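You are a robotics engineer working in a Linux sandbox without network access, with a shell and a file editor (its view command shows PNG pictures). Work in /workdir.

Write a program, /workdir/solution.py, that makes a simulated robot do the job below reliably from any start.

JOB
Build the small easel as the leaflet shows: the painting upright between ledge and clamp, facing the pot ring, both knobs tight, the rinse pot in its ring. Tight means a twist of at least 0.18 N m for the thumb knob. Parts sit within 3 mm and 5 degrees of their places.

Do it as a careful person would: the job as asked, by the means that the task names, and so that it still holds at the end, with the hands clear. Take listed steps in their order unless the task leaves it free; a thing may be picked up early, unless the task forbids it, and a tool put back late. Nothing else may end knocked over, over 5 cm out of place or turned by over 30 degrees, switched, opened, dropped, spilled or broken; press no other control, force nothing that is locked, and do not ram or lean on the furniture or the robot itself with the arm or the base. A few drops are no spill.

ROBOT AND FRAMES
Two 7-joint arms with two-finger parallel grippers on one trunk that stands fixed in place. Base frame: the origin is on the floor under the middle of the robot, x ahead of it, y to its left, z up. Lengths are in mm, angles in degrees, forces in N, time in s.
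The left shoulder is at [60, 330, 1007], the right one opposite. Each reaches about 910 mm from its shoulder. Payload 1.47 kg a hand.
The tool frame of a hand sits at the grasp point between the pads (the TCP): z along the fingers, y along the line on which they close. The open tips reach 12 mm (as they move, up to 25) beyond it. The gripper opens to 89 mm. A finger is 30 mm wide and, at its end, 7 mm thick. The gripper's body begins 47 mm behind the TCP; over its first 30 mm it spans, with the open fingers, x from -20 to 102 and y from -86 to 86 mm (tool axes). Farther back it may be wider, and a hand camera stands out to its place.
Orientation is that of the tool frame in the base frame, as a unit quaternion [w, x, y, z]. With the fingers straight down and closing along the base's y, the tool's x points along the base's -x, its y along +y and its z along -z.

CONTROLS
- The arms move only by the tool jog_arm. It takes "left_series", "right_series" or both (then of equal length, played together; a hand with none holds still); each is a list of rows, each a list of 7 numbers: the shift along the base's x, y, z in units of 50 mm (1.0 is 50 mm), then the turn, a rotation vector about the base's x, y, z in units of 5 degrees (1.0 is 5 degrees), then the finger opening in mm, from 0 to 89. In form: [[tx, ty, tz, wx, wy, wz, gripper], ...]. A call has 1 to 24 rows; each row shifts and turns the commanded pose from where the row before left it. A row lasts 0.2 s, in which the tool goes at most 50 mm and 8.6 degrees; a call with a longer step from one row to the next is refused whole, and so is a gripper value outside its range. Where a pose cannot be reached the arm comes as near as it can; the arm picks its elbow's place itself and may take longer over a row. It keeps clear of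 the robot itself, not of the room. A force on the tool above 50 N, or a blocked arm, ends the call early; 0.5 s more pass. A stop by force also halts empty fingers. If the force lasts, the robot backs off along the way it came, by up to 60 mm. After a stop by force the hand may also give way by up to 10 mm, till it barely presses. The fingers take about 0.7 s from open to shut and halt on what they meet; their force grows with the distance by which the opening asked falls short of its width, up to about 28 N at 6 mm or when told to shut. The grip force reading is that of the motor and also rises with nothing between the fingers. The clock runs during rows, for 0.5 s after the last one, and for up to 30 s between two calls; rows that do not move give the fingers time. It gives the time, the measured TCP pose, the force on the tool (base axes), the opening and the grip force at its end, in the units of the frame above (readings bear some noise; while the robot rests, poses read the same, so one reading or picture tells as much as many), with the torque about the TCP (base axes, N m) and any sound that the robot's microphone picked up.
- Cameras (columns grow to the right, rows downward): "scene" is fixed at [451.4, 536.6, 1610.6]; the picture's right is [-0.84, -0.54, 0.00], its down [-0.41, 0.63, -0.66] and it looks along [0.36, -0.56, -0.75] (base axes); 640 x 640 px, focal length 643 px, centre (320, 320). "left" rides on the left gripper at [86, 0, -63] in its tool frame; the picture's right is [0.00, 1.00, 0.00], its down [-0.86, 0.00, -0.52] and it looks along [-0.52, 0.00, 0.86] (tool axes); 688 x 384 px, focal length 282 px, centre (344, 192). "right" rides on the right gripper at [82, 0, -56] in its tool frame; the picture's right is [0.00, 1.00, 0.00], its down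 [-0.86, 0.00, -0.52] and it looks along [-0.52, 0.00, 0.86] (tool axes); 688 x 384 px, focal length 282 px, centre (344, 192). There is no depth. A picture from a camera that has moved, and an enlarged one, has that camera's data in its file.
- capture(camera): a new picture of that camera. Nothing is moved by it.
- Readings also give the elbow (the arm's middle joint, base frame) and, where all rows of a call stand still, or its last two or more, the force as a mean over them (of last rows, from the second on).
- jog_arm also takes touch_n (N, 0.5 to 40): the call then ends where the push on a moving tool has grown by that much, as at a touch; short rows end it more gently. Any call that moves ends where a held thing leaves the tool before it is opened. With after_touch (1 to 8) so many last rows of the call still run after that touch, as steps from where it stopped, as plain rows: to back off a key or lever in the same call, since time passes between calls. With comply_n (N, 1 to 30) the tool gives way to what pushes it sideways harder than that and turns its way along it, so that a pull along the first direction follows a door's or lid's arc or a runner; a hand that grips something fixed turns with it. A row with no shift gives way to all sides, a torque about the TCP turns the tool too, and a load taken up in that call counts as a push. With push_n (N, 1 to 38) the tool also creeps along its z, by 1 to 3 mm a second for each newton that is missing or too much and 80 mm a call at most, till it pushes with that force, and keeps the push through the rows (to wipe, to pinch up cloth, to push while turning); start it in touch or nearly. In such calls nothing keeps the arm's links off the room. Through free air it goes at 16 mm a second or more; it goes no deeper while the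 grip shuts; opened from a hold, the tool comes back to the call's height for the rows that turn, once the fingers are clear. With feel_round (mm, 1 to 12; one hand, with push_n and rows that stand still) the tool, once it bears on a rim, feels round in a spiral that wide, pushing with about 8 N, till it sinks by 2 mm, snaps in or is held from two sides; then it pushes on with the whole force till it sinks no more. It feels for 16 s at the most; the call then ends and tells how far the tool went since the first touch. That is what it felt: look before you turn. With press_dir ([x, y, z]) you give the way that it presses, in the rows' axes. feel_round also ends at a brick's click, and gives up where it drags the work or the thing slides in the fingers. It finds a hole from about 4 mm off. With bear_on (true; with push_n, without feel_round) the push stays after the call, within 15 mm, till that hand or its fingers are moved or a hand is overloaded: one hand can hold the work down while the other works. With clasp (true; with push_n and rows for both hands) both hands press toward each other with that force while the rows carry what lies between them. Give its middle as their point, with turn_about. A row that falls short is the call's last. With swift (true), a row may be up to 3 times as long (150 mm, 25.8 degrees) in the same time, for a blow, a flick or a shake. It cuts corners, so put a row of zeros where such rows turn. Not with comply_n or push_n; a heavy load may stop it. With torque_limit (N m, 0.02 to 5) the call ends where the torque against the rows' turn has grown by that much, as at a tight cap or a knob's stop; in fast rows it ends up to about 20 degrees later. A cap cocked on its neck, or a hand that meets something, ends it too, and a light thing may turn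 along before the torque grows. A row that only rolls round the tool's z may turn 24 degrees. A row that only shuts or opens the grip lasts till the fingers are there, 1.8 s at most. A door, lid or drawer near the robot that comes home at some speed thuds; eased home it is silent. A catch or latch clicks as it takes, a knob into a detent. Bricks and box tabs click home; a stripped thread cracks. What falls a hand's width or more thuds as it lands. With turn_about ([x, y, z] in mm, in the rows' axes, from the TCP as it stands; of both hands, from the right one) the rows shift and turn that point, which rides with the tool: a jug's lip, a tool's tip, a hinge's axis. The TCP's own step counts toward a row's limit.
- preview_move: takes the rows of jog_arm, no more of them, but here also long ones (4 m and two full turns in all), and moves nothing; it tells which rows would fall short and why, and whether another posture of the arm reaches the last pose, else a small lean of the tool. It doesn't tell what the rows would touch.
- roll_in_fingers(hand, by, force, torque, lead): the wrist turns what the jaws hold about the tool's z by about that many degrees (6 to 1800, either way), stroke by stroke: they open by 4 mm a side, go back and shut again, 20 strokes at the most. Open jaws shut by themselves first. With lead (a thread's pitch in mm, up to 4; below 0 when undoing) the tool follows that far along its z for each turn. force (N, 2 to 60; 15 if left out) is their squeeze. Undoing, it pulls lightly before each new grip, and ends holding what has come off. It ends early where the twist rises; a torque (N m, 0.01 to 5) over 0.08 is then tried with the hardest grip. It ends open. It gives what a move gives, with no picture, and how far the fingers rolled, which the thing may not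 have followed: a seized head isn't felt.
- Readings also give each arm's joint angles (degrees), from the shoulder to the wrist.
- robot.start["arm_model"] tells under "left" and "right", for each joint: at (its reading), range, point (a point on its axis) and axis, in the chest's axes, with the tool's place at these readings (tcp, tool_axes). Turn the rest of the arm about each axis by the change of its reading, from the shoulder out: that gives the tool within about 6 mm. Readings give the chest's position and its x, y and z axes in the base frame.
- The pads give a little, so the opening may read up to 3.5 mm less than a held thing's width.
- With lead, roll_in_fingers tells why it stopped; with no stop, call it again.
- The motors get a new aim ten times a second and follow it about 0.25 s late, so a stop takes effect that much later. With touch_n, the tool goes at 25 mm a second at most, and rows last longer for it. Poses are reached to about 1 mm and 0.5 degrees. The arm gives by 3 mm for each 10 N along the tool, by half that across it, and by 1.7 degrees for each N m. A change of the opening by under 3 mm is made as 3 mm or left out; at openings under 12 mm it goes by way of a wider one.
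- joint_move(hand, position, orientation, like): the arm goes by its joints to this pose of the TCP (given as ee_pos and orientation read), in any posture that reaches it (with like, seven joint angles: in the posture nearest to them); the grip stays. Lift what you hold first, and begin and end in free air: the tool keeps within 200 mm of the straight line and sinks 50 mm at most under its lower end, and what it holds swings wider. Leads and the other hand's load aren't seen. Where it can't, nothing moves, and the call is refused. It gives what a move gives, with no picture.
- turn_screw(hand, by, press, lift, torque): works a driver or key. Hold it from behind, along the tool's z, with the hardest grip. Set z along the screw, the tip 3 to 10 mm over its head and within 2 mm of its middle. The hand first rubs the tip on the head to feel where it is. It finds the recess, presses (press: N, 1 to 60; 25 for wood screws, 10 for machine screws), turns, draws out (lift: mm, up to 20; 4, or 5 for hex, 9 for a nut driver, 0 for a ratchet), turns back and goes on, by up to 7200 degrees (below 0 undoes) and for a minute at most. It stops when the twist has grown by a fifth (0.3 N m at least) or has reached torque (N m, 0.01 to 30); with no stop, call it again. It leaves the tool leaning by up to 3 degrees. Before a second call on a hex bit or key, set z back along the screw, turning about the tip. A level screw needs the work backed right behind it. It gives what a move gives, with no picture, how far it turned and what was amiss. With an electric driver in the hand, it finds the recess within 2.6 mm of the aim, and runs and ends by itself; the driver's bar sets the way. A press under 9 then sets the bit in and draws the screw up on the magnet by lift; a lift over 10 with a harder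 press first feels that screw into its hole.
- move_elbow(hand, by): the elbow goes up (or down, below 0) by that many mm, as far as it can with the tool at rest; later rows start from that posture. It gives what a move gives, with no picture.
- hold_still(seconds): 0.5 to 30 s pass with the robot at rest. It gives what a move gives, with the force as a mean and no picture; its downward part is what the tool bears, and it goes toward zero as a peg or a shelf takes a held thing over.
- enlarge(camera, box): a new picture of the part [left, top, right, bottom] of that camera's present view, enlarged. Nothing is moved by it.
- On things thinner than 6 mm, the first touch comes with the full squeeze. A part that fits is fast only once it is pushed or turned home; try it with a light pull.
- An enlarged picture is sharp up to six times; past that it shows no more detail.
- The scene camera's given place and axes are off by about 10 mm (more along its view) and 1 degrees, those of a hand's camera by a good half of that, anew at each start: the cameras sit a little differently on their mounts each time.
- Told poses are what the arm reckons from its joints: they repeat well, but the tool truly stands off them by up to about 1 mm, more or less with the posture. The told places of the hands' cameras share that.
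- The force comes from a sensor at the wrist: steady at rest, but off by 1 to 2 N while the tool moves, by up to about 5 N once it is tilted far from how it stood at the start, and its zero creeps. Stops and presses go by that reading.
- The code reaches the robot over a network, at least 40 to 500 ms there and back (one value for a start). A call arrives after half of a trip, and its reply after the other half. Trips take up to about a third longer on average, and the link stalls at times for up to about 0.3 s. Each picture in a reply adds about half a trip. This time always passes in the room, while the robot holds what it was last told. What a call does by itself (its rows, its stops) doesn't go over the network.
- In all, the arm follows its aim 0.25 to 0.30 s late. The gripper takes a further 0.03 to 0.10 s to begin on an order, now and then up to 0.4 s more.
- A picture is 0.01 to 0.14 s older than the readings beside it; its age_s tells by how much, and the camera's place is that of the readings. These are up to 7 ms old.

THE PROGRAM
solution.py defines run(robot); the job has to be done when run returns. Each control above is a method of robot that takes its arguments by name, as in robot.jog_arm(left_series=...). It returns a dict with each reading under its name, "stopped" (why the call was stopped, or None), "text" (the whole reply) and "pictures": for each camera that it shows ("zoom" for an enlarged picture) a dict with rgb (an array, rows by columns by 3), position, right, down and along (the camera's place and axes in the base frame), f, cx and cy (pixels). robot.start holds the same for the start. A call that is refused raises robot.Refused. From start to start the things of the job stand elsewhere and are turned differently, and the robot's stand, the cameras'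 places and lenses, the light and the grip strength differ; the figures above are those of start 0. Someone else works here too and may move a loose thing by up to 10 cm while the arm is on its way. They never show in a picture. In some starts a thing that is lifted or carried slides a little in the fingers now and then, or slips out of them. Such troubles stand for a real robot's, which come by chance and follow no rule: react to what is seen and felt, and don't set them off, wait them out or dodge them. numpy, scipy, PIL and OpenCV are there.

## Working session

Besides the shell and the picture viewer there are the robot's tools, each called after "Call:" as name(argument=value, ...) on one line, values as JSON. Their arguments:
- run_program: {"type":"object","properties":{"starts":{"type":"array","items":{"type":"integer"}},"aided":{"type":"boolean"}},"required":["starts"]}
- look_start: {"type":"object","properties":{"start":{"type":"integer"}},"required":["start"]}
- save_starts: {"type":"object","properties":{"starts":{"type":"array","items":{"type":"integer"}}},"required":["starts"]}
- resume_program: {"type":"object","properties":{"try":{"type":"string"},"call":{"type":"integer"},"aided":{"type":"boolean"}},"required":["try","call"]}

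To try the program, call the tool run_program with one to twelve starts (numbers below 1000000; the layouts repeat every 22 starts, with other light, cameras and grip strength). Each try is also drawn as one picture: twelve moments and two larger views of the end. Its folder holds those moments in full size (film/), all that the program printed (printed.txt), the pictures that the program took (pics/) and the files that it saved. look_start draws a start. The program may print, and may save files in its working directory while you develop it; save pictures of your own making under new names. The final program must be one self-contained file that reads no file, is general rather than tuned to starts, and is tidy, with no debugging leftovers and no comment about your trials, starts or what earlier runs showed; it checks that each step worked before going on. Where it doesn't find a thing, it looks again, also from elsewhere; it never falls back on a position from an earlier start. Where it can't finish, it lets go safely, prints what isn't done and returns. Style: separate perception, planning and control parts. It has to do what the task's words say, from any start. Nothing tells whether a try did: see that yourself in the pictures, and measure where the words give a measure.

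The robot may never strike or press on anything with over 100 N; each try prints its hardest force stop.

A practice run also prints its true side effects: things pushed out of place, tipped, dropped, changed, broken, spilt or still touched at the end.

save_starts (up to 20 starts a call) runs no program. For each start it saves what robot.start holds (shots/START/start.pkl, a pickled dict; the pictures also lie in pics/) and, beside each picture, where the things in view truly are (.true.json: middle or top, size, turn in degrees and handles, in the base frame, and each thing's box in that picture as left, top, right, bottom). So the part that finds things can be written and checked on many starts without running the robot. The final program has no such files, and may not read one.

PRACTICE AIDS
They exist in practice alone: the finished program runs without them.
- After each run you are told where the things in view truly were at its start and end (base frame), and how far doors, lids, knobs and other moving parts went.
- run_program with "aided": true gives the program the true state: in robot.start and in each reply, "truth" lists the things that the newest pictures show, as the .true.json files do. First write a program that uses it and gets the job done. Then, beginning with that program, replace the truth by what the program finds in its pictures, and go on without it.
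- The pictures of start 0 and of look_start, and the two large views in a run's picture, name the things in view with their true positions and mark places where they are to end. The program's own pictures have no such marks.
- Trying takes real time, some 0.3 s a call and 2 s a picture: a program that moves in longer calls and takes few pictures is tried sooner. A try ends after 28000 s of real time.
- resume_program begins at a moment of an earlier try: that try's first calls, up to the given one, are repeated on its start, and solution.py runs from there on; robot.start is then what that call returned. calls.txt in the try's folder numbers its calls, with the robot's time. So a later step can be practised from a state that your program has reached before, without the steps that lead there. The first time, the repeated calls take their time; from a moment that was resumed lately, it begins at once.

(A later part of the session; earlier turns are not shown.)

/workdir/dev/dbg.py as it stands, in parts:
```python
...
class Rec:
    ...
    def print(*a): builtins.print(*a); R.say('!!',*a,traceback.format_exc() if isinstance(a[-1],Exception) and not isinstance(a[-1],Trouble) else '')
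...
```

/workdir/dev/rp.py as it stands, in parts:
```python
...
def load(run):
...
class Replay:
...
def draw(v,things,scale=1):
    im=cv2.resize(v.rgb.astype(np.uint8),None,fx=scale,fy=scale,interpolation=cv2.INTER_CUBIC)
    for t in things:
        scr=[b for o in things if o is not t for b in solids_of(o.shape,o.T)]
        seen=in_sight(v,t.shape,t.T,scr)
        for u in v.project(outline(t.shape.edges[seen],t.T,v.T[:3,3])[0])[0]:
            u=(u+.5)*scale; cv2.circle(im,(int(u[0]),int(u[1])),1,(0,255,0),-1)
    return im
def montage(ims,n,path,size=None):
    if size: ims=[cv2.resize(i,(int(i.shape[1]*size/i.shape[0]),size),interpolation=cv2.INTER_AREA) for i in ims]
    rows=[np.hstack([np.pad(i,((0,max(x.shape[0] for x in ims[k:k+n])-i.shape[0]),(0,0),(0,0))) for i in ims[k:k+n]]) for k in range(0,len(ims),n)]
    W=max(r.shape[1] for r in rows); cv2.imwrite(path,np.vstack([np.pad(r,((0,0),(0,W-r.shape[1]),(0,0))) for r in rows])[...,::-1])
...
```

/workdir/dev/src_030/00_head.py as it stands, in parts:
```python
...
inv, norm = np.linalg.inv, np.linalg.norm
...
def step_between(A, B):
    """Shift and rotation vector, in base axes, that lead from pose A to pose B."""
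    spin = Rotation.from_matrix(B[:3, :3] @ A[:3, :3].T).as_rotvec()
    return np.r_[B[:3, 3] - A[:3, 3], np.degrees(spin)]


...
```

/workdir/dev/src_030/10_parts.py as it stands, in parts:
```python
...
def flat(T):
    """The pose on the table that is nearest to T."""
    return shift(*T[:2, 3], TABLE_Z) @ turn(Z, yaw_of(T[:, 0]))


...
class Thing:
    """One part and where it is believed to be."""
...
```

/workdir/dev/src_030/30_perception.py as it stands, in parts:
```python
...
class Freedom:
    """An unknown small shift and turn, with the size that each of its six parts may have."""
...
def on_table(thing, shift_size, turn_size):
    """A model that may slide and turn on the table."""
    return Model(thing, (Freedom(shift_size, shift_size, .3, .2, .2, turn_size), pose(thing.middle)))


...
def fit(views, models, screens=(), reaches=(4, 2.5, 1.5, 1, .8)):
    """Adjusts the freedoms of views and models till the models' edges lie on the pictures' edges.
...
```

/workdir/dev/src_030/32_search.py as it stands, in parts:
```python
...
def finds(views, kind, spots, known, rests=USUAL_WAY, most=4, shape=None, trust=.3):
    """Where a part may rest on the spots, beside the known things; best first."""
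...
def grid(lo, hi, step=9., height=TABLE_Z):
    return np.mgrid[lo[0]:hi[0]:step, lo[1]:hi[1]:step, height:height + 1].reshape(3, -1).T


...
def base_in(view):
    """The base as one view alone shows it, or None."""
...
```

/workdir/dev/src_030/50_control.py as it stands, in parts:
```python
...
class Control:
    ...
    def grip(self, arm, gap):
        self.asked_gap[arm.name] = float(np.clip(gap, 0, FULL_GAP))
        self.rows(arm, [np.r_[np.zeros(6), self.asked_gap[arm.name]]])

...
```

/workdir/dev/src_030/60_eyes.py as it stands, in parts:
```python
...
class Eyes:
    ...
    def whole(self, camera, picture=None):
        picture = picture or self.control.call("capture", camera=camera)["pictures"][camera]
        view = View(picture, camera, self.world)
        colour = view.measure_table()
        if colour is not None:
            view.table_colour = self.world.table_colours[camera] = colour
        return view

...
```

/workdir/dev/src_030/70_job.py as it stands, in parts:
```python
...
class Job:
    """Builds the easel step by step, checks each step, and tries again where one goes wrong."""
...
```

```bash
cd /workdir/dev; cat t53.py; echo ------; cat t49.py; echo ------; cat rp.py; echo -----; cat t42.py; echo ----; cat t43.py
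```

```text
from rp import *
import rp
run=sys.argv[1]
rec=load(run); R=Replay(rec,0); j=Job(R); e=j.eyes; W=j.world
def travel(arm,goal):
    while rec[0][R.n+1][0]=='joint_move': j.control.call('joint_move')
    return True
j.control.travel=travel
at_start=[e.whole(c,p) for c,p in e.first_pictures.items()]
for a in W.arms.values(): j.control.grip(a,15)
print([(n,c[0],c[1].get('camera') or c[1].get('hand')) for n,c in rec[0].items() if 0<n<34])
middle,views=e.look_round()
ims=[]
for v in [at_start[0],views[0]]:
    b=base_in(v); print(v.camera,v.table_colour,b and (b.middle,step_between(flat(b.T),b.T)))
    ims.append(draw(v,[b] if b else [],1.5))
base=calibrate(W,middle+views[:1]); print(base.middle,{c:step_between(np.eye(4),E) for c,E in W.lens_errors.items()})
montage(ims,2,'/tmp/a.png')
st=[x for x in rec[1] if x[1]=='place_base'][0][3]
things=[Thing(k,T) for k,T,p in st['things']]
ims=[]
def sup(v):
    ms=[on_table(Thing(t.kind,t.T),.01,.01) for t in things]; fit([v],ms,reaches=(1,)); return ' '.join('%s %.2f'%(m.thing.kind[:3],m.support) for m in ms)
v=views[0]; print('after calibrate',sup(v)); ims.append(draw(v,things,1.5))
fr=Freedom(10,10,20,1.2,1.2,1.2); v.links=[(fr,v.first)]
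fit([v],[on_table(Thing(t.kind,t.T),.01,.01) for t in things],reaches=(12,8,6,4,3,2,1.5,1,1)); print(step_between(np.eye(4),inv(v.told)@v.T)); v.first=v.T; v.links=[]; print(sup(v)); ims.append(draw(v,things,1.5))
montage(ims,2,'/tmp/a.png')
------
# survey replay: joint errors, time, memory
import rp,sys,resource,os
from rp import *
np.set_printoptions(precision=2)
mem=lambda: resource.getrusage(0).ru_maxrss//1024
class Loose(Replay):
    """plays the recorded survey whatever the planner asks"""
for run in sys.argv[1:]:
    rec=load(run); R=Replay(rec,0); j=Job(R); e=j.eyes; W=j.world; m0=mem()
    def travel(arm,goal):
        while rec[0][R.n+1][0]=='joint_move': j.control.call('joint_move')
        return True
    j.control.travel=travel
    t=time.process_time()
    if 'prof' in os.environ:
        import cProfile,pstats; p=cProfile.Profile(); p.runcall(e.survey); pstats.Stats(p).sort_stats('cumtime').print_stats(28)
    else: e.survey()
    st=[x for x in rec[1] if x[1]=='place_base'][0][3]
    print(run,'cpu %.0f mem %d->%d'%(time.process_time()-t,m0,mem()),'dq',*[a.joint_errors for a in W.arms.values()],W.missing())
    print('   ',' '.join('%s %.1f/%.0f'%(t.kind[:3],*min(apart(t.T@S,T) for k,T,p in st['things'] if k==t.kind for S in t.shape.same)) for t in W.things),flush=True)
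------
# replay of recorded tries
import sys,glob,pickle,numpy as np,cv2,time
sys.path.insert(0,'/workdir/dev')
exec(open('/workdir/dev/sol.py').read()+open('/workdir/dev/dbg.py').read())
def load(run):
    d=glob.glob(f'/workdir/runs/{run}')[0]; f=open(d+'/rec.pkl','rb'); calls={}; states=[]
    while True:
        try: x=pickle.load(f)
        except Exception: break
        if x[0]=='call': calls[x[1]]=x[2:]
        else: states.append(x[1:])
    files=sorted(glob.glob(d+'/pics/*.png')); later=[p for p in files if not p.split('/')[-1].startswith('000')]
    need=[(n,c) for n in sorted(calls) if n>min(calls) for c in calls[n][2]['pictures']]
    later=later[-len(need):] if len(later)>len(need) and min(calls)>0 else later
    paths=dict(zip(need,later)); paths.update({(0,c):f'{d}/pics/000_{c}.png' for c in('scene','left','right')})
    return calls,states,paths
class Replay:
    class Refused(Exception): pass
    def __init__(s,rec,n): s.calls,_,s.paths=rec; s.n=n; s.truth=[]; s.start=s.reply(n) if n==0 else s.calls[n][2]
    def reply(s,n):
        r=dict(s.calls[n][2]); r['pictures']={c:{**p,'rgb':cv2.imread(s.paths[n,c])[...,::-1]} for c,p in r['pictures'].items()}
        if r['pictures'] and r.get('truth'): s.truth=[(n,t) for t in flat_truth(r['truth'])]+[(k,t) for k,t in s.truth if k>n-3]
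        return r
    def __getattr__(s,name):
        def call(**k):
            s.n+=1; assert s.calls[s.n][0]==name,(s.n,s.calls[s.n][0],name); return s.reply(s.n)
        return call
def at(rec,name,n):
    """job, robot and arguments at the entry of a recorded method"""
    n,_,args,st=min((x for x in rec[1] if x[1]==name),key=lambda x:abs(x[0]-n))
    R=Replay(rec,n); j=job_from(pickle.loads(pickle.dumps(st)),R)
    return j,R,[j.world.arms[v] if k=='arm' else j.world.things[v] if k=='thing' else [j.world.things[i] for i in v] if k=='things' else v for k,v in args]
def spy(j):
    views=[]; w,c=j.eyes.whole,j.eyes.close_up
    def keep(f):
        def g(*a):
            v=f(*a)
            if v not in views: views.append(v)
            return v
        return g
    j.eyes.whole,j.eyes.close_up=keep(w),keep(c); return views
def draw(v,things,scale=1):
    im=cv2.resize(v.rgb.astype(np.uint8),None,fx=scale,fy=scale,interpolation=cv2.INTER_CUBIC)
    for t in things:
        scr=[b for o in things if o is not t for b in solids_of(o.shape,o.T)]
        seen=in_sight(v,t.shape,t.T,scr)
        for u in v.project(outline(t.shape.edges[seen],t.T,v.T[:3,3])[0])[0]:
            u=(u+.5)*scale; cv2.circle(im,(int(u[0]),int(u[1])),1,(0,255,0),-1)
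    return im
def montage(ims,n,path,size=None):
    if size: ims=[cv2.resize(i,(int(i.shape[1]*size/i.shape[0]),size),interpolation=cv2.INTER_AREA) for i in ims]
    rows=[np.hstack([np.pad(i,((0,max(x.shape[0] for x in ims[k:k+n])-i.shape[0]),(0,0),(0,0))) for i in ims[k:k+n]]) for k in range(0,len(ims),n)]
    W=max(r.shape[1] for r in rows); cv2.imwrite(path,np.vstack([np.pad(r,((0,0),(0,W-r.shape[1]),(0,0))) for r in rows])[...,::-1])
def pics(rec,ns,path='/tmp/a.png',n=3,size=384): montage([cv2.imread(p)[...,::-1] for (k,c),p in rec[2].items() if k in ns],n,path,size)
def save_state(rec,name,n,path='/workdir/dev/st.pkl'):
    n,_,args,st=min((x for x in rec[1] if x[1]==name),key=lambda x:abs(x[0]-n)); pickle.dump((n,st),open(path,'wb')); return n
-----
# full bundle over a try: lens + optional joint offsets / focal scale, with static parts free
import rp,sys
from rp import *
from scipy.optimize import least_squares
def observations(run,upto=330):
    rec=load(run); out=[]
    R=Replay(rec,0); j=Job(R); e=j.eyes; W=j.world
    first=[e.whole(c,p) for c,p in e.first_pictures.items()]
    states=sorted(rec[1],key=lambda x:x[0]); st0=[x for x in states if x[1]=='place_base'][0]
    start=[(k,T) for k,T,p in st0[3]['things'] if k not in('leaflet','stand')]
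    while R.n<min(upto,max(rec[0])):
        name,k,_=rec[0][R.n+1]
        if name!='capture' or (k['camera']=='scene' and R.n>5): j.control.call(name); continue
        v=e.whole(k['camera'])
        nxt=([x for x in states if x[0]>=max(R.n,st0[0])] or states[-1:])[0][3]
        idx=[i for i,(k,T) in enumerate(start) if (k!='base' or R.n<=st0[0]+3) and any(k==k2 and p in(None,0) and apart(T,T2)[0]<8 for k2,T2,p in nxt['things'])]
        ts=[Thing(*start[i]) for i in idx]
        scr=[b for k2,T2,p in nxt['things'] if not any(apart(t.T,T2)[0]<8 for t in ts) for b in solids_of(SHAPES[k2],T2)]
        v.first=v.told@st0[3]['world']['lens_errors'][v.camera]
        fr=Freedom(4,4,4,.6,.6,.6); v.links=[(fr,v.first)]
        if not ts: continue
        ms=[on_table(t,.7,.3) for t in ts]; fit([v],ms,scr,reaches=(8,6,4,3,2,1.5,1,1))
        rows=[]
        for i,m in zip(idx,ms):
            if m.seen<15 or m.support<.7: continue
            oth=scr+[b for o in ms if o is not m for b in solids_of(o.shape,o.T)]
            seen=in_sight(v,m.shape,m.T,oth); P,Tn,_=outline(m.shape.edges[seen],m.T,v.T[:3,3]); ac,off,cl=find_edges(v,P,Tn,1); px,d=v.project(P)
            ok=(cl>.7)&(np.abs(off)<1.2); rows.append(np.c_[np.full(len(P),i),apply(inv(m.T),P),ac,((px-v.centre)*ac).sum(1)+off][ok])
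        if rows and sum(map(len,rows))>40:
            out.append(dict(n=R.n,cam=v.camera,told=v.told,f=v.f,rows=np.vstack(rows),q=W.arms[v.camera].q.copy() if v.camera in HANDS else None,tool=W.arms[v.camera].T.copy() if v.camera in HANDS else None))
    return out,start,st0[3]['world']['lens_errors'],W.arms,st0[0]
if __name__=='__main__':
    for run in sys.argv[1:]: pickle.dump(observations(run),open(f'/tmp/obs_{run}.pkl','wb'))
----
import sys
from rp import *
from scipy.optimize import least_squares
np.set_printoptions(precision=2)
CAM=['left','right','scene']
def solve(data,use,sel=lambda o:True,sig=.15):
    obs,start,L,arms,n0=data; obs=[o for o in obs if sel(o)]
    P=len(start); sizes=np.r_[np.tile([10,10,20,1.2,1.2,1.2],3),np.tile([3,3,.3,.2,.2,3],P),[sig if 'q' in use else 1e-4]*14,[.01 if 'f' in use else 1e-6]*3,[.02 if 'k' in use else 1e-6]*3,[3 if 'c' in use else 1e-4]*6]
    def unpack(p): return p[:18].reshape(3,6),p[18:18+6*P].reshape(P,6),p[18+6*P:32+6*P].reshape(2,7),p[-12:-9],p[-9:-6],p[-6:].reshape(3,2)
    def view_res(o,E,Ts,dq,df,k,cc):
        c=CAM.index(o['cam']); C=o['told']
        if c<2: a=arms[o['cam']]; F=a.forward(np.array([o['q']+dq[c],o['q']]))[0]; C=F[0]@inv(F[1])@C
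        C=C@twist(E[c]); r=o['rows']; T=Ts[r[:,0].astype(int)]; X3=(T[:,:3,:3]@r[:,1:4,None])[...,0]+T[:,:3,3]
        l=(X3-C[:3,3])@C[:3,:3]; u=l[:,:2]/l[:,2:]; u=u*(1+df[c]+k[c]*(u*u).sum(1,keepdims=True))*o['f']+cc[c]
        return (u*r[:,4:6]).sum(1)-r[:,6]
    def parts(B): return np.array([pose(apply(T,SHAPES[kk].middle))@twist(b)@inv(pose(apply(T,SHAPES[kk].middle)))@T for (kk,T),b in zip(start,B)])
    def res(z):
        E,B,*rest=unpack(z*sizes); Ts=parts(B)
        return np.r_[np.concatenate([view_res(o,E,Ts,*rest) for o in obs])/.4/2.4,z]
    z=np.zeros(len(sizes)); z[:18]=np.concatenate([step_between(np.eye(4),L[c]) for c in CAM])/sizes[:18]
    s=least_squares(res,z,max_nfev=8); E,B,*rest=unpack(s.x*sizes); Ts=parts(B)
    rms={c:np.sqrt(np.mean(np.concatenate([view_res(o,E,Ts,*rest) for o in obs if o['cam']==c])**2)) for c in CAM}
    return s.cost,rms,E,rest
if __name__=='__main__':
  for run in sys.argv[1:]:
    data=pickle.load(open(f'/tmp/obs_{run}.pkl','rb')); print(run,len(data[0]),'views')
    for use in ('','fkc','q','qfkc'):
        cost,rms,E,rest=solve(data,use)
        print('  %-5s cost %.0f'%(use,cost),{c:round(float(r),2) for c,r in rms.items()},'L',E[0],'R',E[1])
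        if 'q' in use: print('        dq',rest[0][0],rest[0][1])
        if 'f' in use: print('        f%',rest[1]*100,'k%',rest[2]*100,'c',rest[3].ravel())
```

```bash
cd /workdir/dev; cat src/70_job.py
```

```text
# ======================================================================================
# The job
# ======================================================================================
STEPS = [("mast", 0), ("mast", 1), ("spacer", 0), ("spacer", 1), ("ledge", 0), ("painting", 0),
         ("clamp", 0), ("rail", 0), ("knob", 0), ("knob", 1), ("pot", 0)]
KNOB_TORQUE = .27       # N m
KNOB_TRAVEL = 1800      # a knob turns at least this far down its stud
HOME = 4.5              # a part that touches down within this height of its seat is in it
ATTEMPTS = 8


class Job:
    """Builds the easel step by step, checks each step, and tries again where one goes wrong."""

    def __init__(self, robot):
        self.control = Control(robot)
        self.world, self.planner = self.control.world, self.control.planner
        self.eyes = Eyes(self.control)
        self.tight = set()      # the numbers of the knobs that are

    def pick(self, move):
        """Takes hold of a part on the table; gives the pose to lift it to."""
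        arm, thing, control = move.arm, move.thing, self.control
        opening = move.hook or move.grasp.width + OPEN_TO_PICK
        control.go(arm, move.pick.postures[0], self.planner.route_balls(arm, move.pick))
        control.grip(arm, opening)
        planned = thing.T
        self.eyes.before_pick(arm, thing)
        if max(apart(planned @ move.grasp.T, thing.T @ move.grasp.T)) > 9:
            raise Trouble(f"the {thing.kind} lies elsewhere")
        above, *down, grasp, _, lifted = thing.T @ inv(planned) @ move.pick.poses
        descent = down[:3] if move.hook else [down[0], grasp]
        control.glide(arm, *descent, touch_n=8)
        there = apart(arm.T, descent[-1])[0] < 4 and self.eyes.between_fingers(arm, thing)
        if there and move.hook:
            control.glide(arm, *down[3:], grasp, pace=4)
            thing.T = grasp @ inv(move.grasp.T)
        if not (there and control.close_on(arm, thing, move.grasp)):
            self.planner.missed.append(grasp)
            control.grip(arm, opening)
            if there and move.hook:     # lets the painting settle back with its stand
                control.glide(arm, *down[:1:-1], pace=4)
                thing.T = planned
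            control.glide(arm, above, pace=8)
            raise Trouble(f"the {thing.kind} could not be gripped")
        return lifted

    def lower(self, arm, seat, touch=6., pace=20.):
        """Lowers a held part toward its seat till it touches; gives how high above it that is."""
        self.control.glide(arm, moved(seat.T @ inv(arm.in_hand), -8 * seat.up), pace=pace, touch_n=touch)
        middle = arm.held.shape.middle
        return (apply(arm.held.T, middle) - apply(seat.T, middle)) @ seat.up

    def withdraw(self, move):
        """Opens the hand and takes it away from a seat."""
        arm, opening = move.arm, OPEN_TO_PICK if move.seat.on_table else OPEN_TO_LEAVE
        self.control.release(arm, move.grasp.width + opening)
        self.control.glide(arm, moved(arm.T, move.place.out), pace=12)

    def put_down(self, move):
        """Sets a held part on the table."""
        arm = move.arm
        self.control.go(arm, move.place.postures[0], self.planner.route_balls(arm, move.place))
        self.control.glide(arm, moved(move.seat.T @ inv(arm.in_hand), Z * 30), pace=10)
        self.lower(arm, move.seat)
        self.withdraw(move)
        move.thing.T = move.seat.T

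    def empty_hand(self, arm):
        """Sets what a hand holds on a free part of the table."""
        move = self.planner.putting_down(arm)
        if not move:
            raise Trouble(f"no room to put the {arm.held.kind} down")
        self.put_down(move)

    def place_base(self):
        """Sets the base where both arms reach all along the masts; tells whether it is there."""
        base = self.world.one("base")
        carry = first_of(self.planner.direct_move(base, Seat(T), enough=30)
                         for T in self.planner.working_places(base)[:40:8])
        move = carry or self.planner.towing(base)
        if not move:
            raise Trouble("the base cannot be reached")
        lifted = self.pick(move)
        if carry:
            self.control.glide(move.arm, lifted, pace=8)
            self.put_down(move)
        else:
            self.control.glide(move.arm, move.place.poses[-3], pace=5)
            self.withdraw(move)
        base.T, base.place = flat(base.T), 0
        self.eyes.find_base([self.eyes.whole(move.arm.name), self.eyes.whole("scene")])
        return carry and max(apart(base.T, move.seat.T)) < 12

    def line_up(self, arm, seat_now):
        """Brings a held part exactly over its seat, which may have shifted; gives that seat."""
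        for _ in range(3):
            if not self.eyes.before_placing(arm, entry_of(arm.held, seat_now())):
                raise Trouble(f"the {arm.held.kind} is not seen in the hand")
            seat = seat_now()
            above = moved(seat.T @ inv(arm.in_hand), seat.way[0])
            change = max(apart(arm.T, above))
            if change > 25:
                raise Trouble(f"the {arm.held.kind} is far from where it should be")
            self.control.glide(arm, above, pace=6)
            if change < 3.5:
                break
        return seat

    def feel_for_stud(self, arm, seat):
        """Sets a knob on its stud here and there till the stud enters it; tells whether it did."""
        def height_at(spot):
            aim = Seat(seat.T @ shift(*spot), seat.way)
            self.control.glide(arm, moved(arm.T, seat.up * 4),
                               moved(aim.T @ inv(arm.in_hand), seat.way[-1]), pace=4)
            return self.lower(arm, aim, touch=4, pace=1.5)
        on_tip = height_at(X * 3.5)
        spots = grid((-2.5, -2.5), (2.6, 2.6), .25, 0)
        chance = np.exp(-(spots ** 2).sum(1) / 2)
        for _ in range(12):
            if height_at(spots[chance.argmax()]) < on_tip - 1.5:
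                return True
            landed = apply(inv(seat.T), arm.held.T[:3, 3]) * [1, 1, 0]
            chance *= 1 - .8 * np.exp(-(norm(spots - landed, axis=1) / .7) ** 4)
        return False

    def start_thread(self, arm, seat, unloaded):
        """Turns a knob onto its stud under a light push; tells, by a pull, whether the thread has caught.

        `unloaded` is the force reading with the knob in the air.
        """
        def screw(angle, **options):
            self.control.rows(arm, [np.r_[0, 0, 0, -angle / 24 * seat.up, 0]] * 24, **options,
                              turn_about=(arm.held.T[:3, 3] - arm.T[:3, 3]).tolist())
        screw(165, push_n=4)
        down, pulls = arm.T, [0]
        while len(pulls) < 7 and pulls[-1] < 4.5:       # the loose mast may come up with the knob
            self.control.rows(arm, [np.r_[1.2 * seat.up, 0, 0, 0, 0]])
            pulls.append((unloaded - arm.force) @ seat.up)
        if np.mean(pulls[-2:]) < .7:
            screw(-195)
            return False
        self.control.glide(arm, moved(down, -2 * seat.up), pace=1.5, touch_n=6)
        return True

    def level(self, arm, seat):
        """Sets a held part square to the masts at the height of its higher end; gives that height."""
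        holes = np.outer((-MAST_X, MAST_X), X)
        height = ((apply(arm.held.T, holes) - apply(seat.T, holes)) @ seat.up).max() + 1
        self.control.glide(arm, moved(seat.T @ inv(arm.in_hand), seat.up * height), pace=3, touch_n=12)
        return height

    def work_down(self, arm, seat, height):
        """Rocks and presses a part that binds on its way; drawing it back would lift its guide."""
        in_hand, middle = arm.in_hand, pose(apply(arm.in_hand, arm.held.shape.middle))
        for rock in (0, 3, -3, 6, -6):
            if height > HOME:
                arm.in_hand = middle @ turn(Y, rock) @ inv(middle) @ in_hand
                self.control.glide(arm, moved(seat.T @ inv(arm.in_hand), seat.up * height), pace=3)
                height = self.lower(arm, seat, 12)

    def insert(self, arm, seat_now):
        """Lines a held part up with its seat and lowers it home."""
        kind, control = arm.held.kind, self.control
        for attempt in range(4):
            seat = self.line_up(arm, seat_now)
            way = [moved(seat.T @ inv(arm.in_hand), v) for v in seat.way]
            control.glide(arm, way[-1], pace=6)
            if kind == "knob":
                unloaded = arm.force
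                if self.feel_for_stud(arm, seat) and self.start_thread(arm, seat, unloaded):
                    return None
            else:
                height, entered = self.lower(arm, seat), max(seat.guided, HOME)
                if height > HOME and kind in BRIDGES:   # with one end caught it tips in the fingers
                    self.eyes.before_placing(arm, arm.held.middle)
                    height = self.level(arm, seat)
                if height > entered and attempt > 1 and kind != "painting":
                    control.rows(arm, [np.zeros(7)] * 8, push_n=8, feel_round=4,
                                 press_dir=(-seat.up).tolist())
                    height = self.lower(arm, seat)
                if height <= entered:
                    return self.work_down(arm, seat, height)
            control.glide(arm, moved(arm.T, seat.up * 4), *way[::-1], pace=8)
        raise Trouble(f"the {kind} does not go into its place")

    def tighten(self, arm, travel):
        """Screws a knob down; tells whether the twist rose, and not before it had turned that far."""
        arm.held = None
        for _ in range(6):
            reply = self.control.call("roll_in_fingers", hand=arm.name, by=1080, lead=1, torque=KNOB_TORQUE)
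            travel -= reply["fingers rolled"]
            if reply["stopped"] and ("twist" not in reply["stopped"] or travel <= 0):
                return "twist" in reply["stopped"]
        return False

    def press_down(self, arm, seat):
        """Presses on a knob with shut fingers, since screwing can draw its mast up a little."""
        self.control.glide(arm, moved(arm.T, seat.up * 22), pace=10, gap=arm.gap)
        self.control.grip(arm, 0)
        self.control.glide(arm, moved(arm.T, -seat.up * 22), pace=2, touch_n=7)
        self.control.glide(arm, moved(arm.T, seat.up * 6), pace=6)

    def leave(self, move, number, travel=0):
        """Finishes a part that is down in its seat, lets go of it and looks how it sits."""
        arm, thing = move.arm, move.thing
        if thing.kind == "knob" and self.tighten(arm, travel):
            self.tight.add(number)
            self.press_down(arm, move.seat)
        self.withdraw(move)
        thing.T, thing.place = seat_for(self.world, thing.kind, number).T, number
        if not self.eyes.after_placing(arm, thing):
            self.world.things.remove(thing)
            raise Trouble(f"the {thing.kind} is not seen in its place")

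    def bring(self, kind, number):
        """Brings a part into its seat, or nearer to that."""
        world, control = self.world, self.control
        seat, move = seat_for(world, kind, number), None
        for arm in world.arms.values():
            if arm.held:    # a painting is safer in the hand than on its edge
                move = self.planner.placing(arm, seat) if kind == "painting" else None
                move or self.empty_hand(arm)
        loose = [thing for thing in world.all(kind) if not thing.mounted]
        if not loose:
            raise Trouble(f"no {kind} is to be seen")
        move = move or self.planner.next_move(loose, seat)
        arm = move.arm
        if not move.seat.on_table:
            lookout = self.planner.watching(move)
            control.go(world.arms[OTHER[arm.name]], REST if lookout is None else lookout)
        if move.pick:
            control.glide(arm, self.pick(move), pace=10)
        if move.seat.on_table:
            return self.put_down(move)
        control.go(arm, move.place.postures[0], self.planner.route_balls(arm, move.place))
        self.insert(arm, lambda: seat_for(world, kind, number).turned(inv(seat.T) @ move.seat.T))
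        return self.leave(move, number, KNOB_TRAVEL)

    def adjust(self, thing):
        """Takes hold of a mounted part again and sets it right, if a hand can get at it."""
        number, control = thing.place, self.control
        move = self.planner.adjusting(thing, seat_for(self.world, thing.kind, number))
        if not move:
            return
        arm, lookout = move.arm, self.planner.watching(move)
        control.go(self.world.arms[OTHER[arm.name]], REST if lookout is None else lookout)
        control.grip(arm, move.grasp.width + OPEN_TO_LEAVE)
        control.go(arm, move.pick.postures[-1], self.planner.route_balls(arm, move.pick))
        control.glide(arm, thing.T @ move.grasp.T, touch_n=8)
        if not control.close_on(arm, thing, move.grasp):
            self.withdraw(move)
            self.world.things.remove(thing)
            raise Trouble(f"the {thing.kind} could not be gripped again")
        if thing.kind in BRIDGES:
            self.level(arm, move.seat)
        if thing.kind != "knob":
            control.glide(arm, moved(arm.T, move.seat.way[0]), pace=3)
            control.glide(arm, moved(move.seat.T @ inv(arm.in_hand), move.seat.way[0]), pace=5, touch_n=10)
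            self.lower(arm, move.seat)
        self.leave(move, number)

    def offset(self, thing):
        """How a mounted part's middle is shifted and turned from its seat, in the seat's axes."""
        seat, middle = seat_for(self.world, thing.kind, thing.place), pose(thing.shape.middle)
        return step_between(np.eye(4), inv(seat.T @ middle) @ thing.T @ middle)

    def is_home(self, thing):
        """Whether a mounted part is all the way down and, if it is a knob, tight."""
        return self.offset(thing)[2] < HOME and (thing.kind != "knob" or thing.place in self.tight)

    def is_right(self, kind, number):
        """Whether a step's part sits as the job asks."""
        thing = self.world.seated(kind, number)
        if not (thing and self.is_home(thing)):
            return False
        off = self.offset(thing)
        return norm(off[:3]) < 3 and norm(off[3:5 if thing.shape.round else 6]) < 5

    def nudge(self, seat, spot, way, slants, beyond, touch):
        """Pushes gently with shut fingers; spot and way are given in a seat's axes."""
        control, way = self.control, seat.T[:3, :3] @ unit(way)
        found = self.planner.nudging(apply(seat.T, spot), way, slants)
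        if found:
            arm, route = found
            before, on = route.poses
            control.grip(arm, 0)
            control.go(arm, route.postures[0], self.planner.route_balls(arm, route, 0))
            control.glide(arm, moved(on, -8 * way), pace=10)
            control.glide(arm, moved(on, beyond * way), pace=1, touch_n=touch)
            control.glide(arm, moved(arm.T, -4 * way), pace=1)
            control.glide(arm, before, pace=10)

    def square_up(self):
        """Pushes the painting to the middle and back on the masts, and levels the clamp on it."""
        painting, clamp = self.world.seated("painting", 0), self.world.seated("clamp", 0)

        def faults():
            aside = self.offset(painting)[0]
            return np.sign(aside) * (abs(aside) > 1.7), clamp and abs(self.offset(clamp)[3]) > 3.2
        for attempt in range(4):
            if not (painting and any(faults())):
                break
            self.eyes.inspect([painting] + [clamp] * bool(clamp))
            (side, tipped), seat = faults(), seat_for(self.world, "painting", 0)
            if side and attempt < 2:
                self.nudge(seat, (side * 90, 0, 60), -side * X, (40, 55, 70), attempt * .7, 6)
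            elif tipped and attempt < 3:
                self.nudge(seat, (0, -7, 100), Y, (25, 40, 55), 2.5, 2.5)
                self.nudge(seat_for(self.world, "clamp", 0), (0, -31.7, 20), Y - Z, (0,), 3, 4)
        return True

    def look_over(self):
        """Looks at the whole easel, and forgets the parts that are not in their places."""
        parts = [thing for thing in self.world.things if thing.mounted and thing.kind != "base"]
        for thing in self.eyes.inspect(parts):
            self.world.things.remove(thing)
        return True

    def mount(self, kind, number):
        """Does one step of the leaflet, or a part of it; tells whether the next step can follow."""
        thing = self.world.seated(kind, number)
        if not thing:
            self.bring(kind, number)
        elif not self.is_home(thing):
            self.adjust(thing)
        thing = self.world.seated(kind, number)
        return thing and self.is_home(thing)

    def recover(self, kind=None, number=None):
        """After a trouble: gets the hands clear, and finds the parts that were lost."""
        near = None
        for arm in self.world.arms.values():
            thing = arm.held
            if arm.lost_hold():
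                self.control.release(arm, arm.held_gap + OPEN_TO_LEAVE)
                if thing.kind == "base":
                    thing.T, thing.place, self.eyes.base_lost = flat(thing.T), 0, True
                else:
                    near = thing.middle
                    self.world.things.remove(thing)
            away = self.planner.escape(arm)
            if away is not None:
                self.control.glide(arm, moved(arm.T, away), touch_n=10)
            if arm.held and arm.held.kind == "base":
                self.empty_hand(arm)
                thing.place = 0
        if self.eyes.base_lost:
            self.eyes.find_base(self.eyes.look_about(self.world.one("base").middle))
        if any(kind in kinds for kinds in self.world.missing()) and not self.world.seated(kind, number):
            self.tight.discard(number if kind == "knob" else None)
            self.eyes.find_on_easel(kind, number)
        self.eyes.find_missing(near)

    def persist(self, step, *arguments):
        """Repeats a step till it is done; tells whether it was."""
        troubled = False
        for _ in range(ATTEMPTS):
            try:
                if troubled:
                    self.recover(*arguments)
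                troubled = False
                if step(*arguments):
                    return True
            except (Trouble, ValueError, LookupError) as trouble:
                print("Trouble:", trouble)
                troubled = True
        return False

    def build(self):
        """Does the steps in their order, then checks them all; gives those that are not done."""
        if not self.persist(self.place_base):
            return STEPS
        for k, step in enumerate(STEPS):
            if not self.persist(self.mount, *step):
                return STEPS[k:]
            self.persist(self.square_up)
        self.persist(self.look_over)
        for step in STEPS:
            self.persist(self.mount, *step)
        self.persist(self.square_up)
        return [step for step in STEPS if not self.is_right(*step)]

    def clear_hands(self):
        """Sets down whatever the hands still hold and takes them away from the work."""
        for arm in self.world.arms.values():
            if arm.held:
                self.empty_hand(arm)
        for arm in self.world.arms.values():
            if not self.control.travel(arm, PARKED):
                self.control.go(arm, REST)
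        return True

    def run(self):
        try:
            self.eyes.survey()
            left = self.build()
        except Trouble as trouble:
            print("Trouble:", trouble)
            left = STEPS
        clear = self.persist(self.clear_hands)
        if left or not clear:
            print("Not done:", ", ".join([kind for kind, _ in left] + ["hands clear"] * (not clear)))
        else:
            print("The easel is built.")


def run(robot):
    Job(robot).run()
```

```bash
cd /workdir/dev; export OMP_NUM_THREADS=1 OPENBLAS_NUM_THREADS=1; cat > t54.py <<'E'
# scene camera: each part separately, then a camera pose from the parts
from rp import *
np.set_printoptions(precision=2,suppress=True)
run=sys.argv[1]
rec=load(run); R=Replay(rec,0); j=Job(R); e=j.eyes; W=j.world
at_start=[e.whole(c,p) for c,p in e.first_pictures.items()]
for a in W.arms.values(): j.control.grip(a,15)
v=e.whole('scene')
print(v.told[:3,3],v.f,v.centre)
st=[x for x in rec[1] if x[1]=='place_base'][0][3]
things=[Thing(k,T) for k,T,p in st['things']]
for t in things: print(t.kind,t.middle)
big=cv2.resize(v.rgb,None,fx=2,fy=2,interpolation=cv2.INTER_CUBIC)
montage([big],1,'/tmp/a.png')
montage([draw(v,things,2)],1,'/tmp/b.png')
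E
python3 t54.py 030_start78; ls ../runs/030_start78 | head -20; grep -n -i -A40 "truly" ../runs/030_start78/*.txt | head -60
```

```text
[ 427.6 -731.1 1522.2] 611.4 [319.5 319.5]
base [717.1  -81.33 768.92]
ledge [747.43 144.54 750.78]
clamp [ 629.49 -349.28  749.46]
mast [703.63  77.93 748.5 ]
pot [774.57 285.23 764.93]
rail [ 618.8  -466.89  746.73]
mast [ 660.59 -272.48  747.71]
knob [642.66 235.26 748.78]
spacer [525.86 188.21 752.89]
spacer [573.2  270.17 752.95]
knob [601.93 143.45 748.99]
painting [ 832.96 -435.69  813.07]
stand [ 832.98 -435.63  760.07]
calls.txt
film
film.png
log.txt
pics
printed.txt
rec.pkl
solution.py
```

View /tmp/b.png

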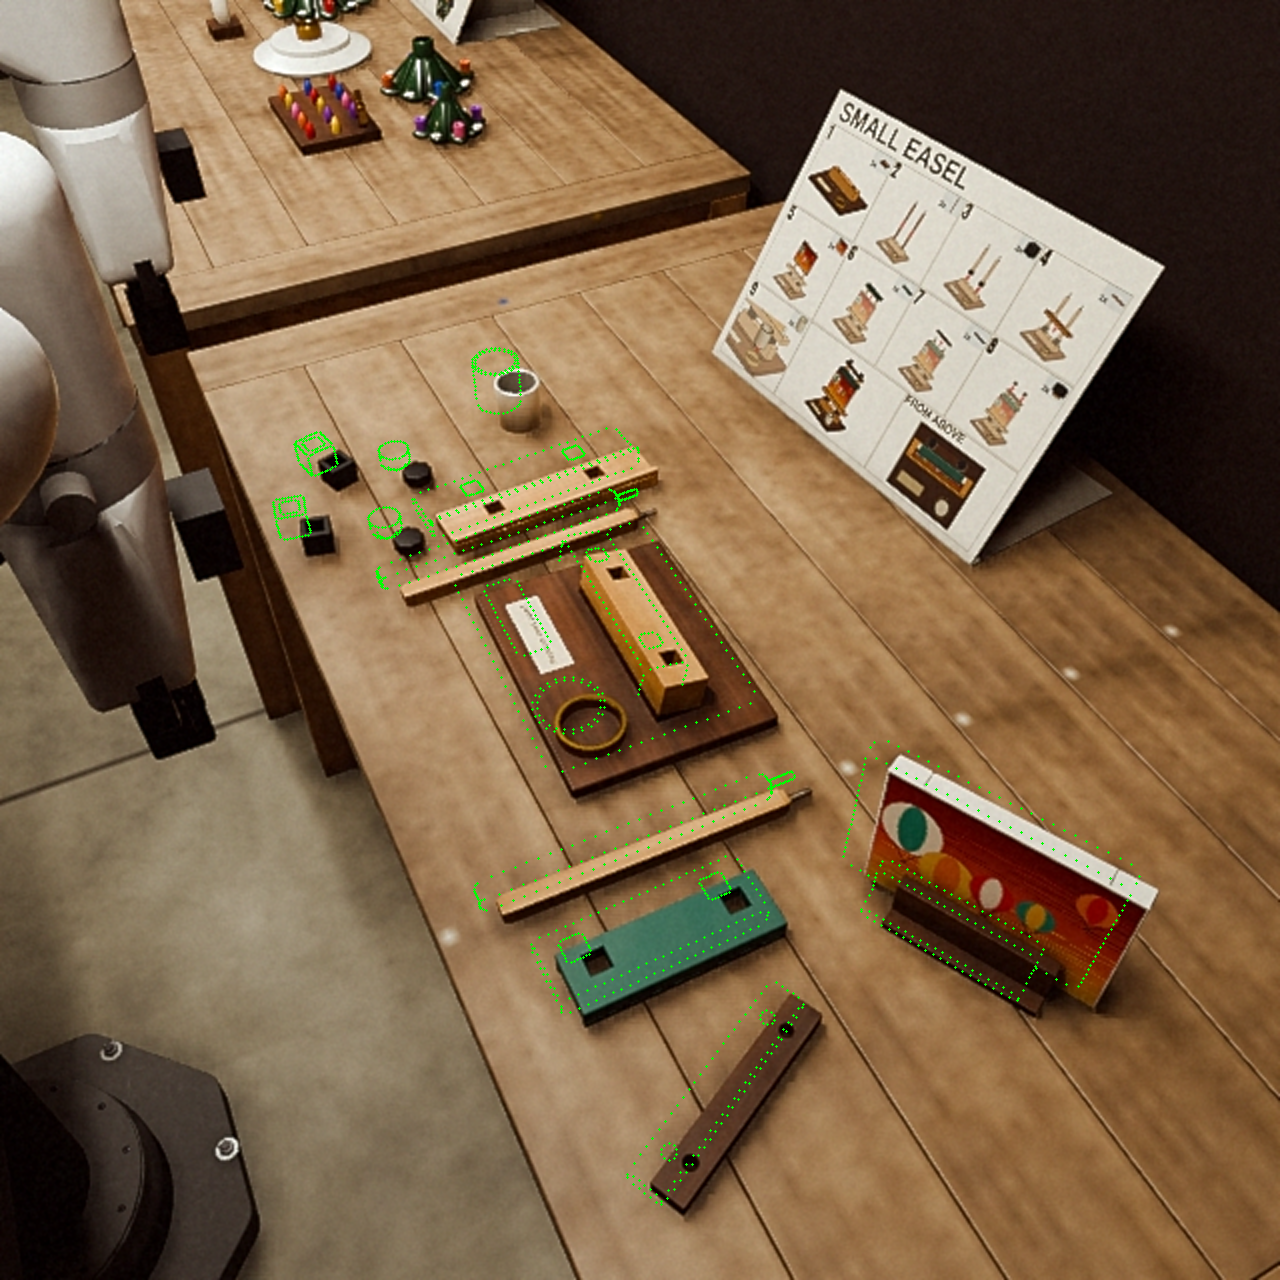

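Call:
save_starts(starts=[78])

```text
shots/78: start.pkl, pics/000_scene.true.json, pics/000_right.true.json, pics/000_left.true.json
```

```bash
cd /workdir/dev; export OMP_NUM_THREADS=1 OPENBLAS_NUM_THREADS=1; cat >> t54.py <<'E'
def sup(v):
    ms=[on_table(Thing(t.kind,t.T),.01,.01) for t in things]; fit([v],ms,reaches=(1,)); return ' '.join('%s %.2f'%(m.thing.kind[:3],m.support) for m in ms)
fr=Freedom(10,10,20,1.2,1.2,1.2); fr.x=np.array([0,0,0,.85,-1.,0]); v.links=[(fr,v.first)]
print(sup(v))
fit([v],[on_table(Thing(t.kind,t.T),.01,.01) for t in things],reaches=(6,4,3,2,1.5,1,1)); print(step_between(np.eye(4),inv(v.told)@v.T),fr.doubt); print(sup(v))
a=draw(v,things,1.5)
v.links=[]
b0=finds([v], "base", grid((540, -330), (900, 160), 12), [], most=2)
print([(f.quality,f.thing.middle) for f in b0])
b=base_in(v); print(b.middle, step_between(flat(b.T),b.T))
montage([a,draw(v,[b],1.5)],2,'/tmp/a.png')
E
python3 t54.py 030_start78 | tail -5
```

```text
bas 0.75 led 0.77 cla 0.25 mas 0.81 pot 0.72 rai 0.21 mas 0.22 kno 0.79 spa 0.52 spa 0.59 kno 0.81 pai 0.52 sta 0.59
[ -9.4   -3.93 -17.11   0.61  -0.43  -0.22] [1.27 1.09 0.56 0.06 0.07 0.05]
bas 0.97 led 0.83 cla 0.99 mas 0.91 pot 0.72 rai 0.98 mas 0.85 kno 0.91 spa 0.94 spa 0.56 kno 0.90 pai 0.89 sta 0.80
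[(np.float64(0.6536109217795244), array([ 723.19, -110.57,  768.67])), (np.float64(0.3391486180185971), array([ 724.89, -126.86,  768.73]))]
[ 724.41 -107.56  764.84] [ 0.    0.   -3.9   0.18  0.83  0.  ]
```

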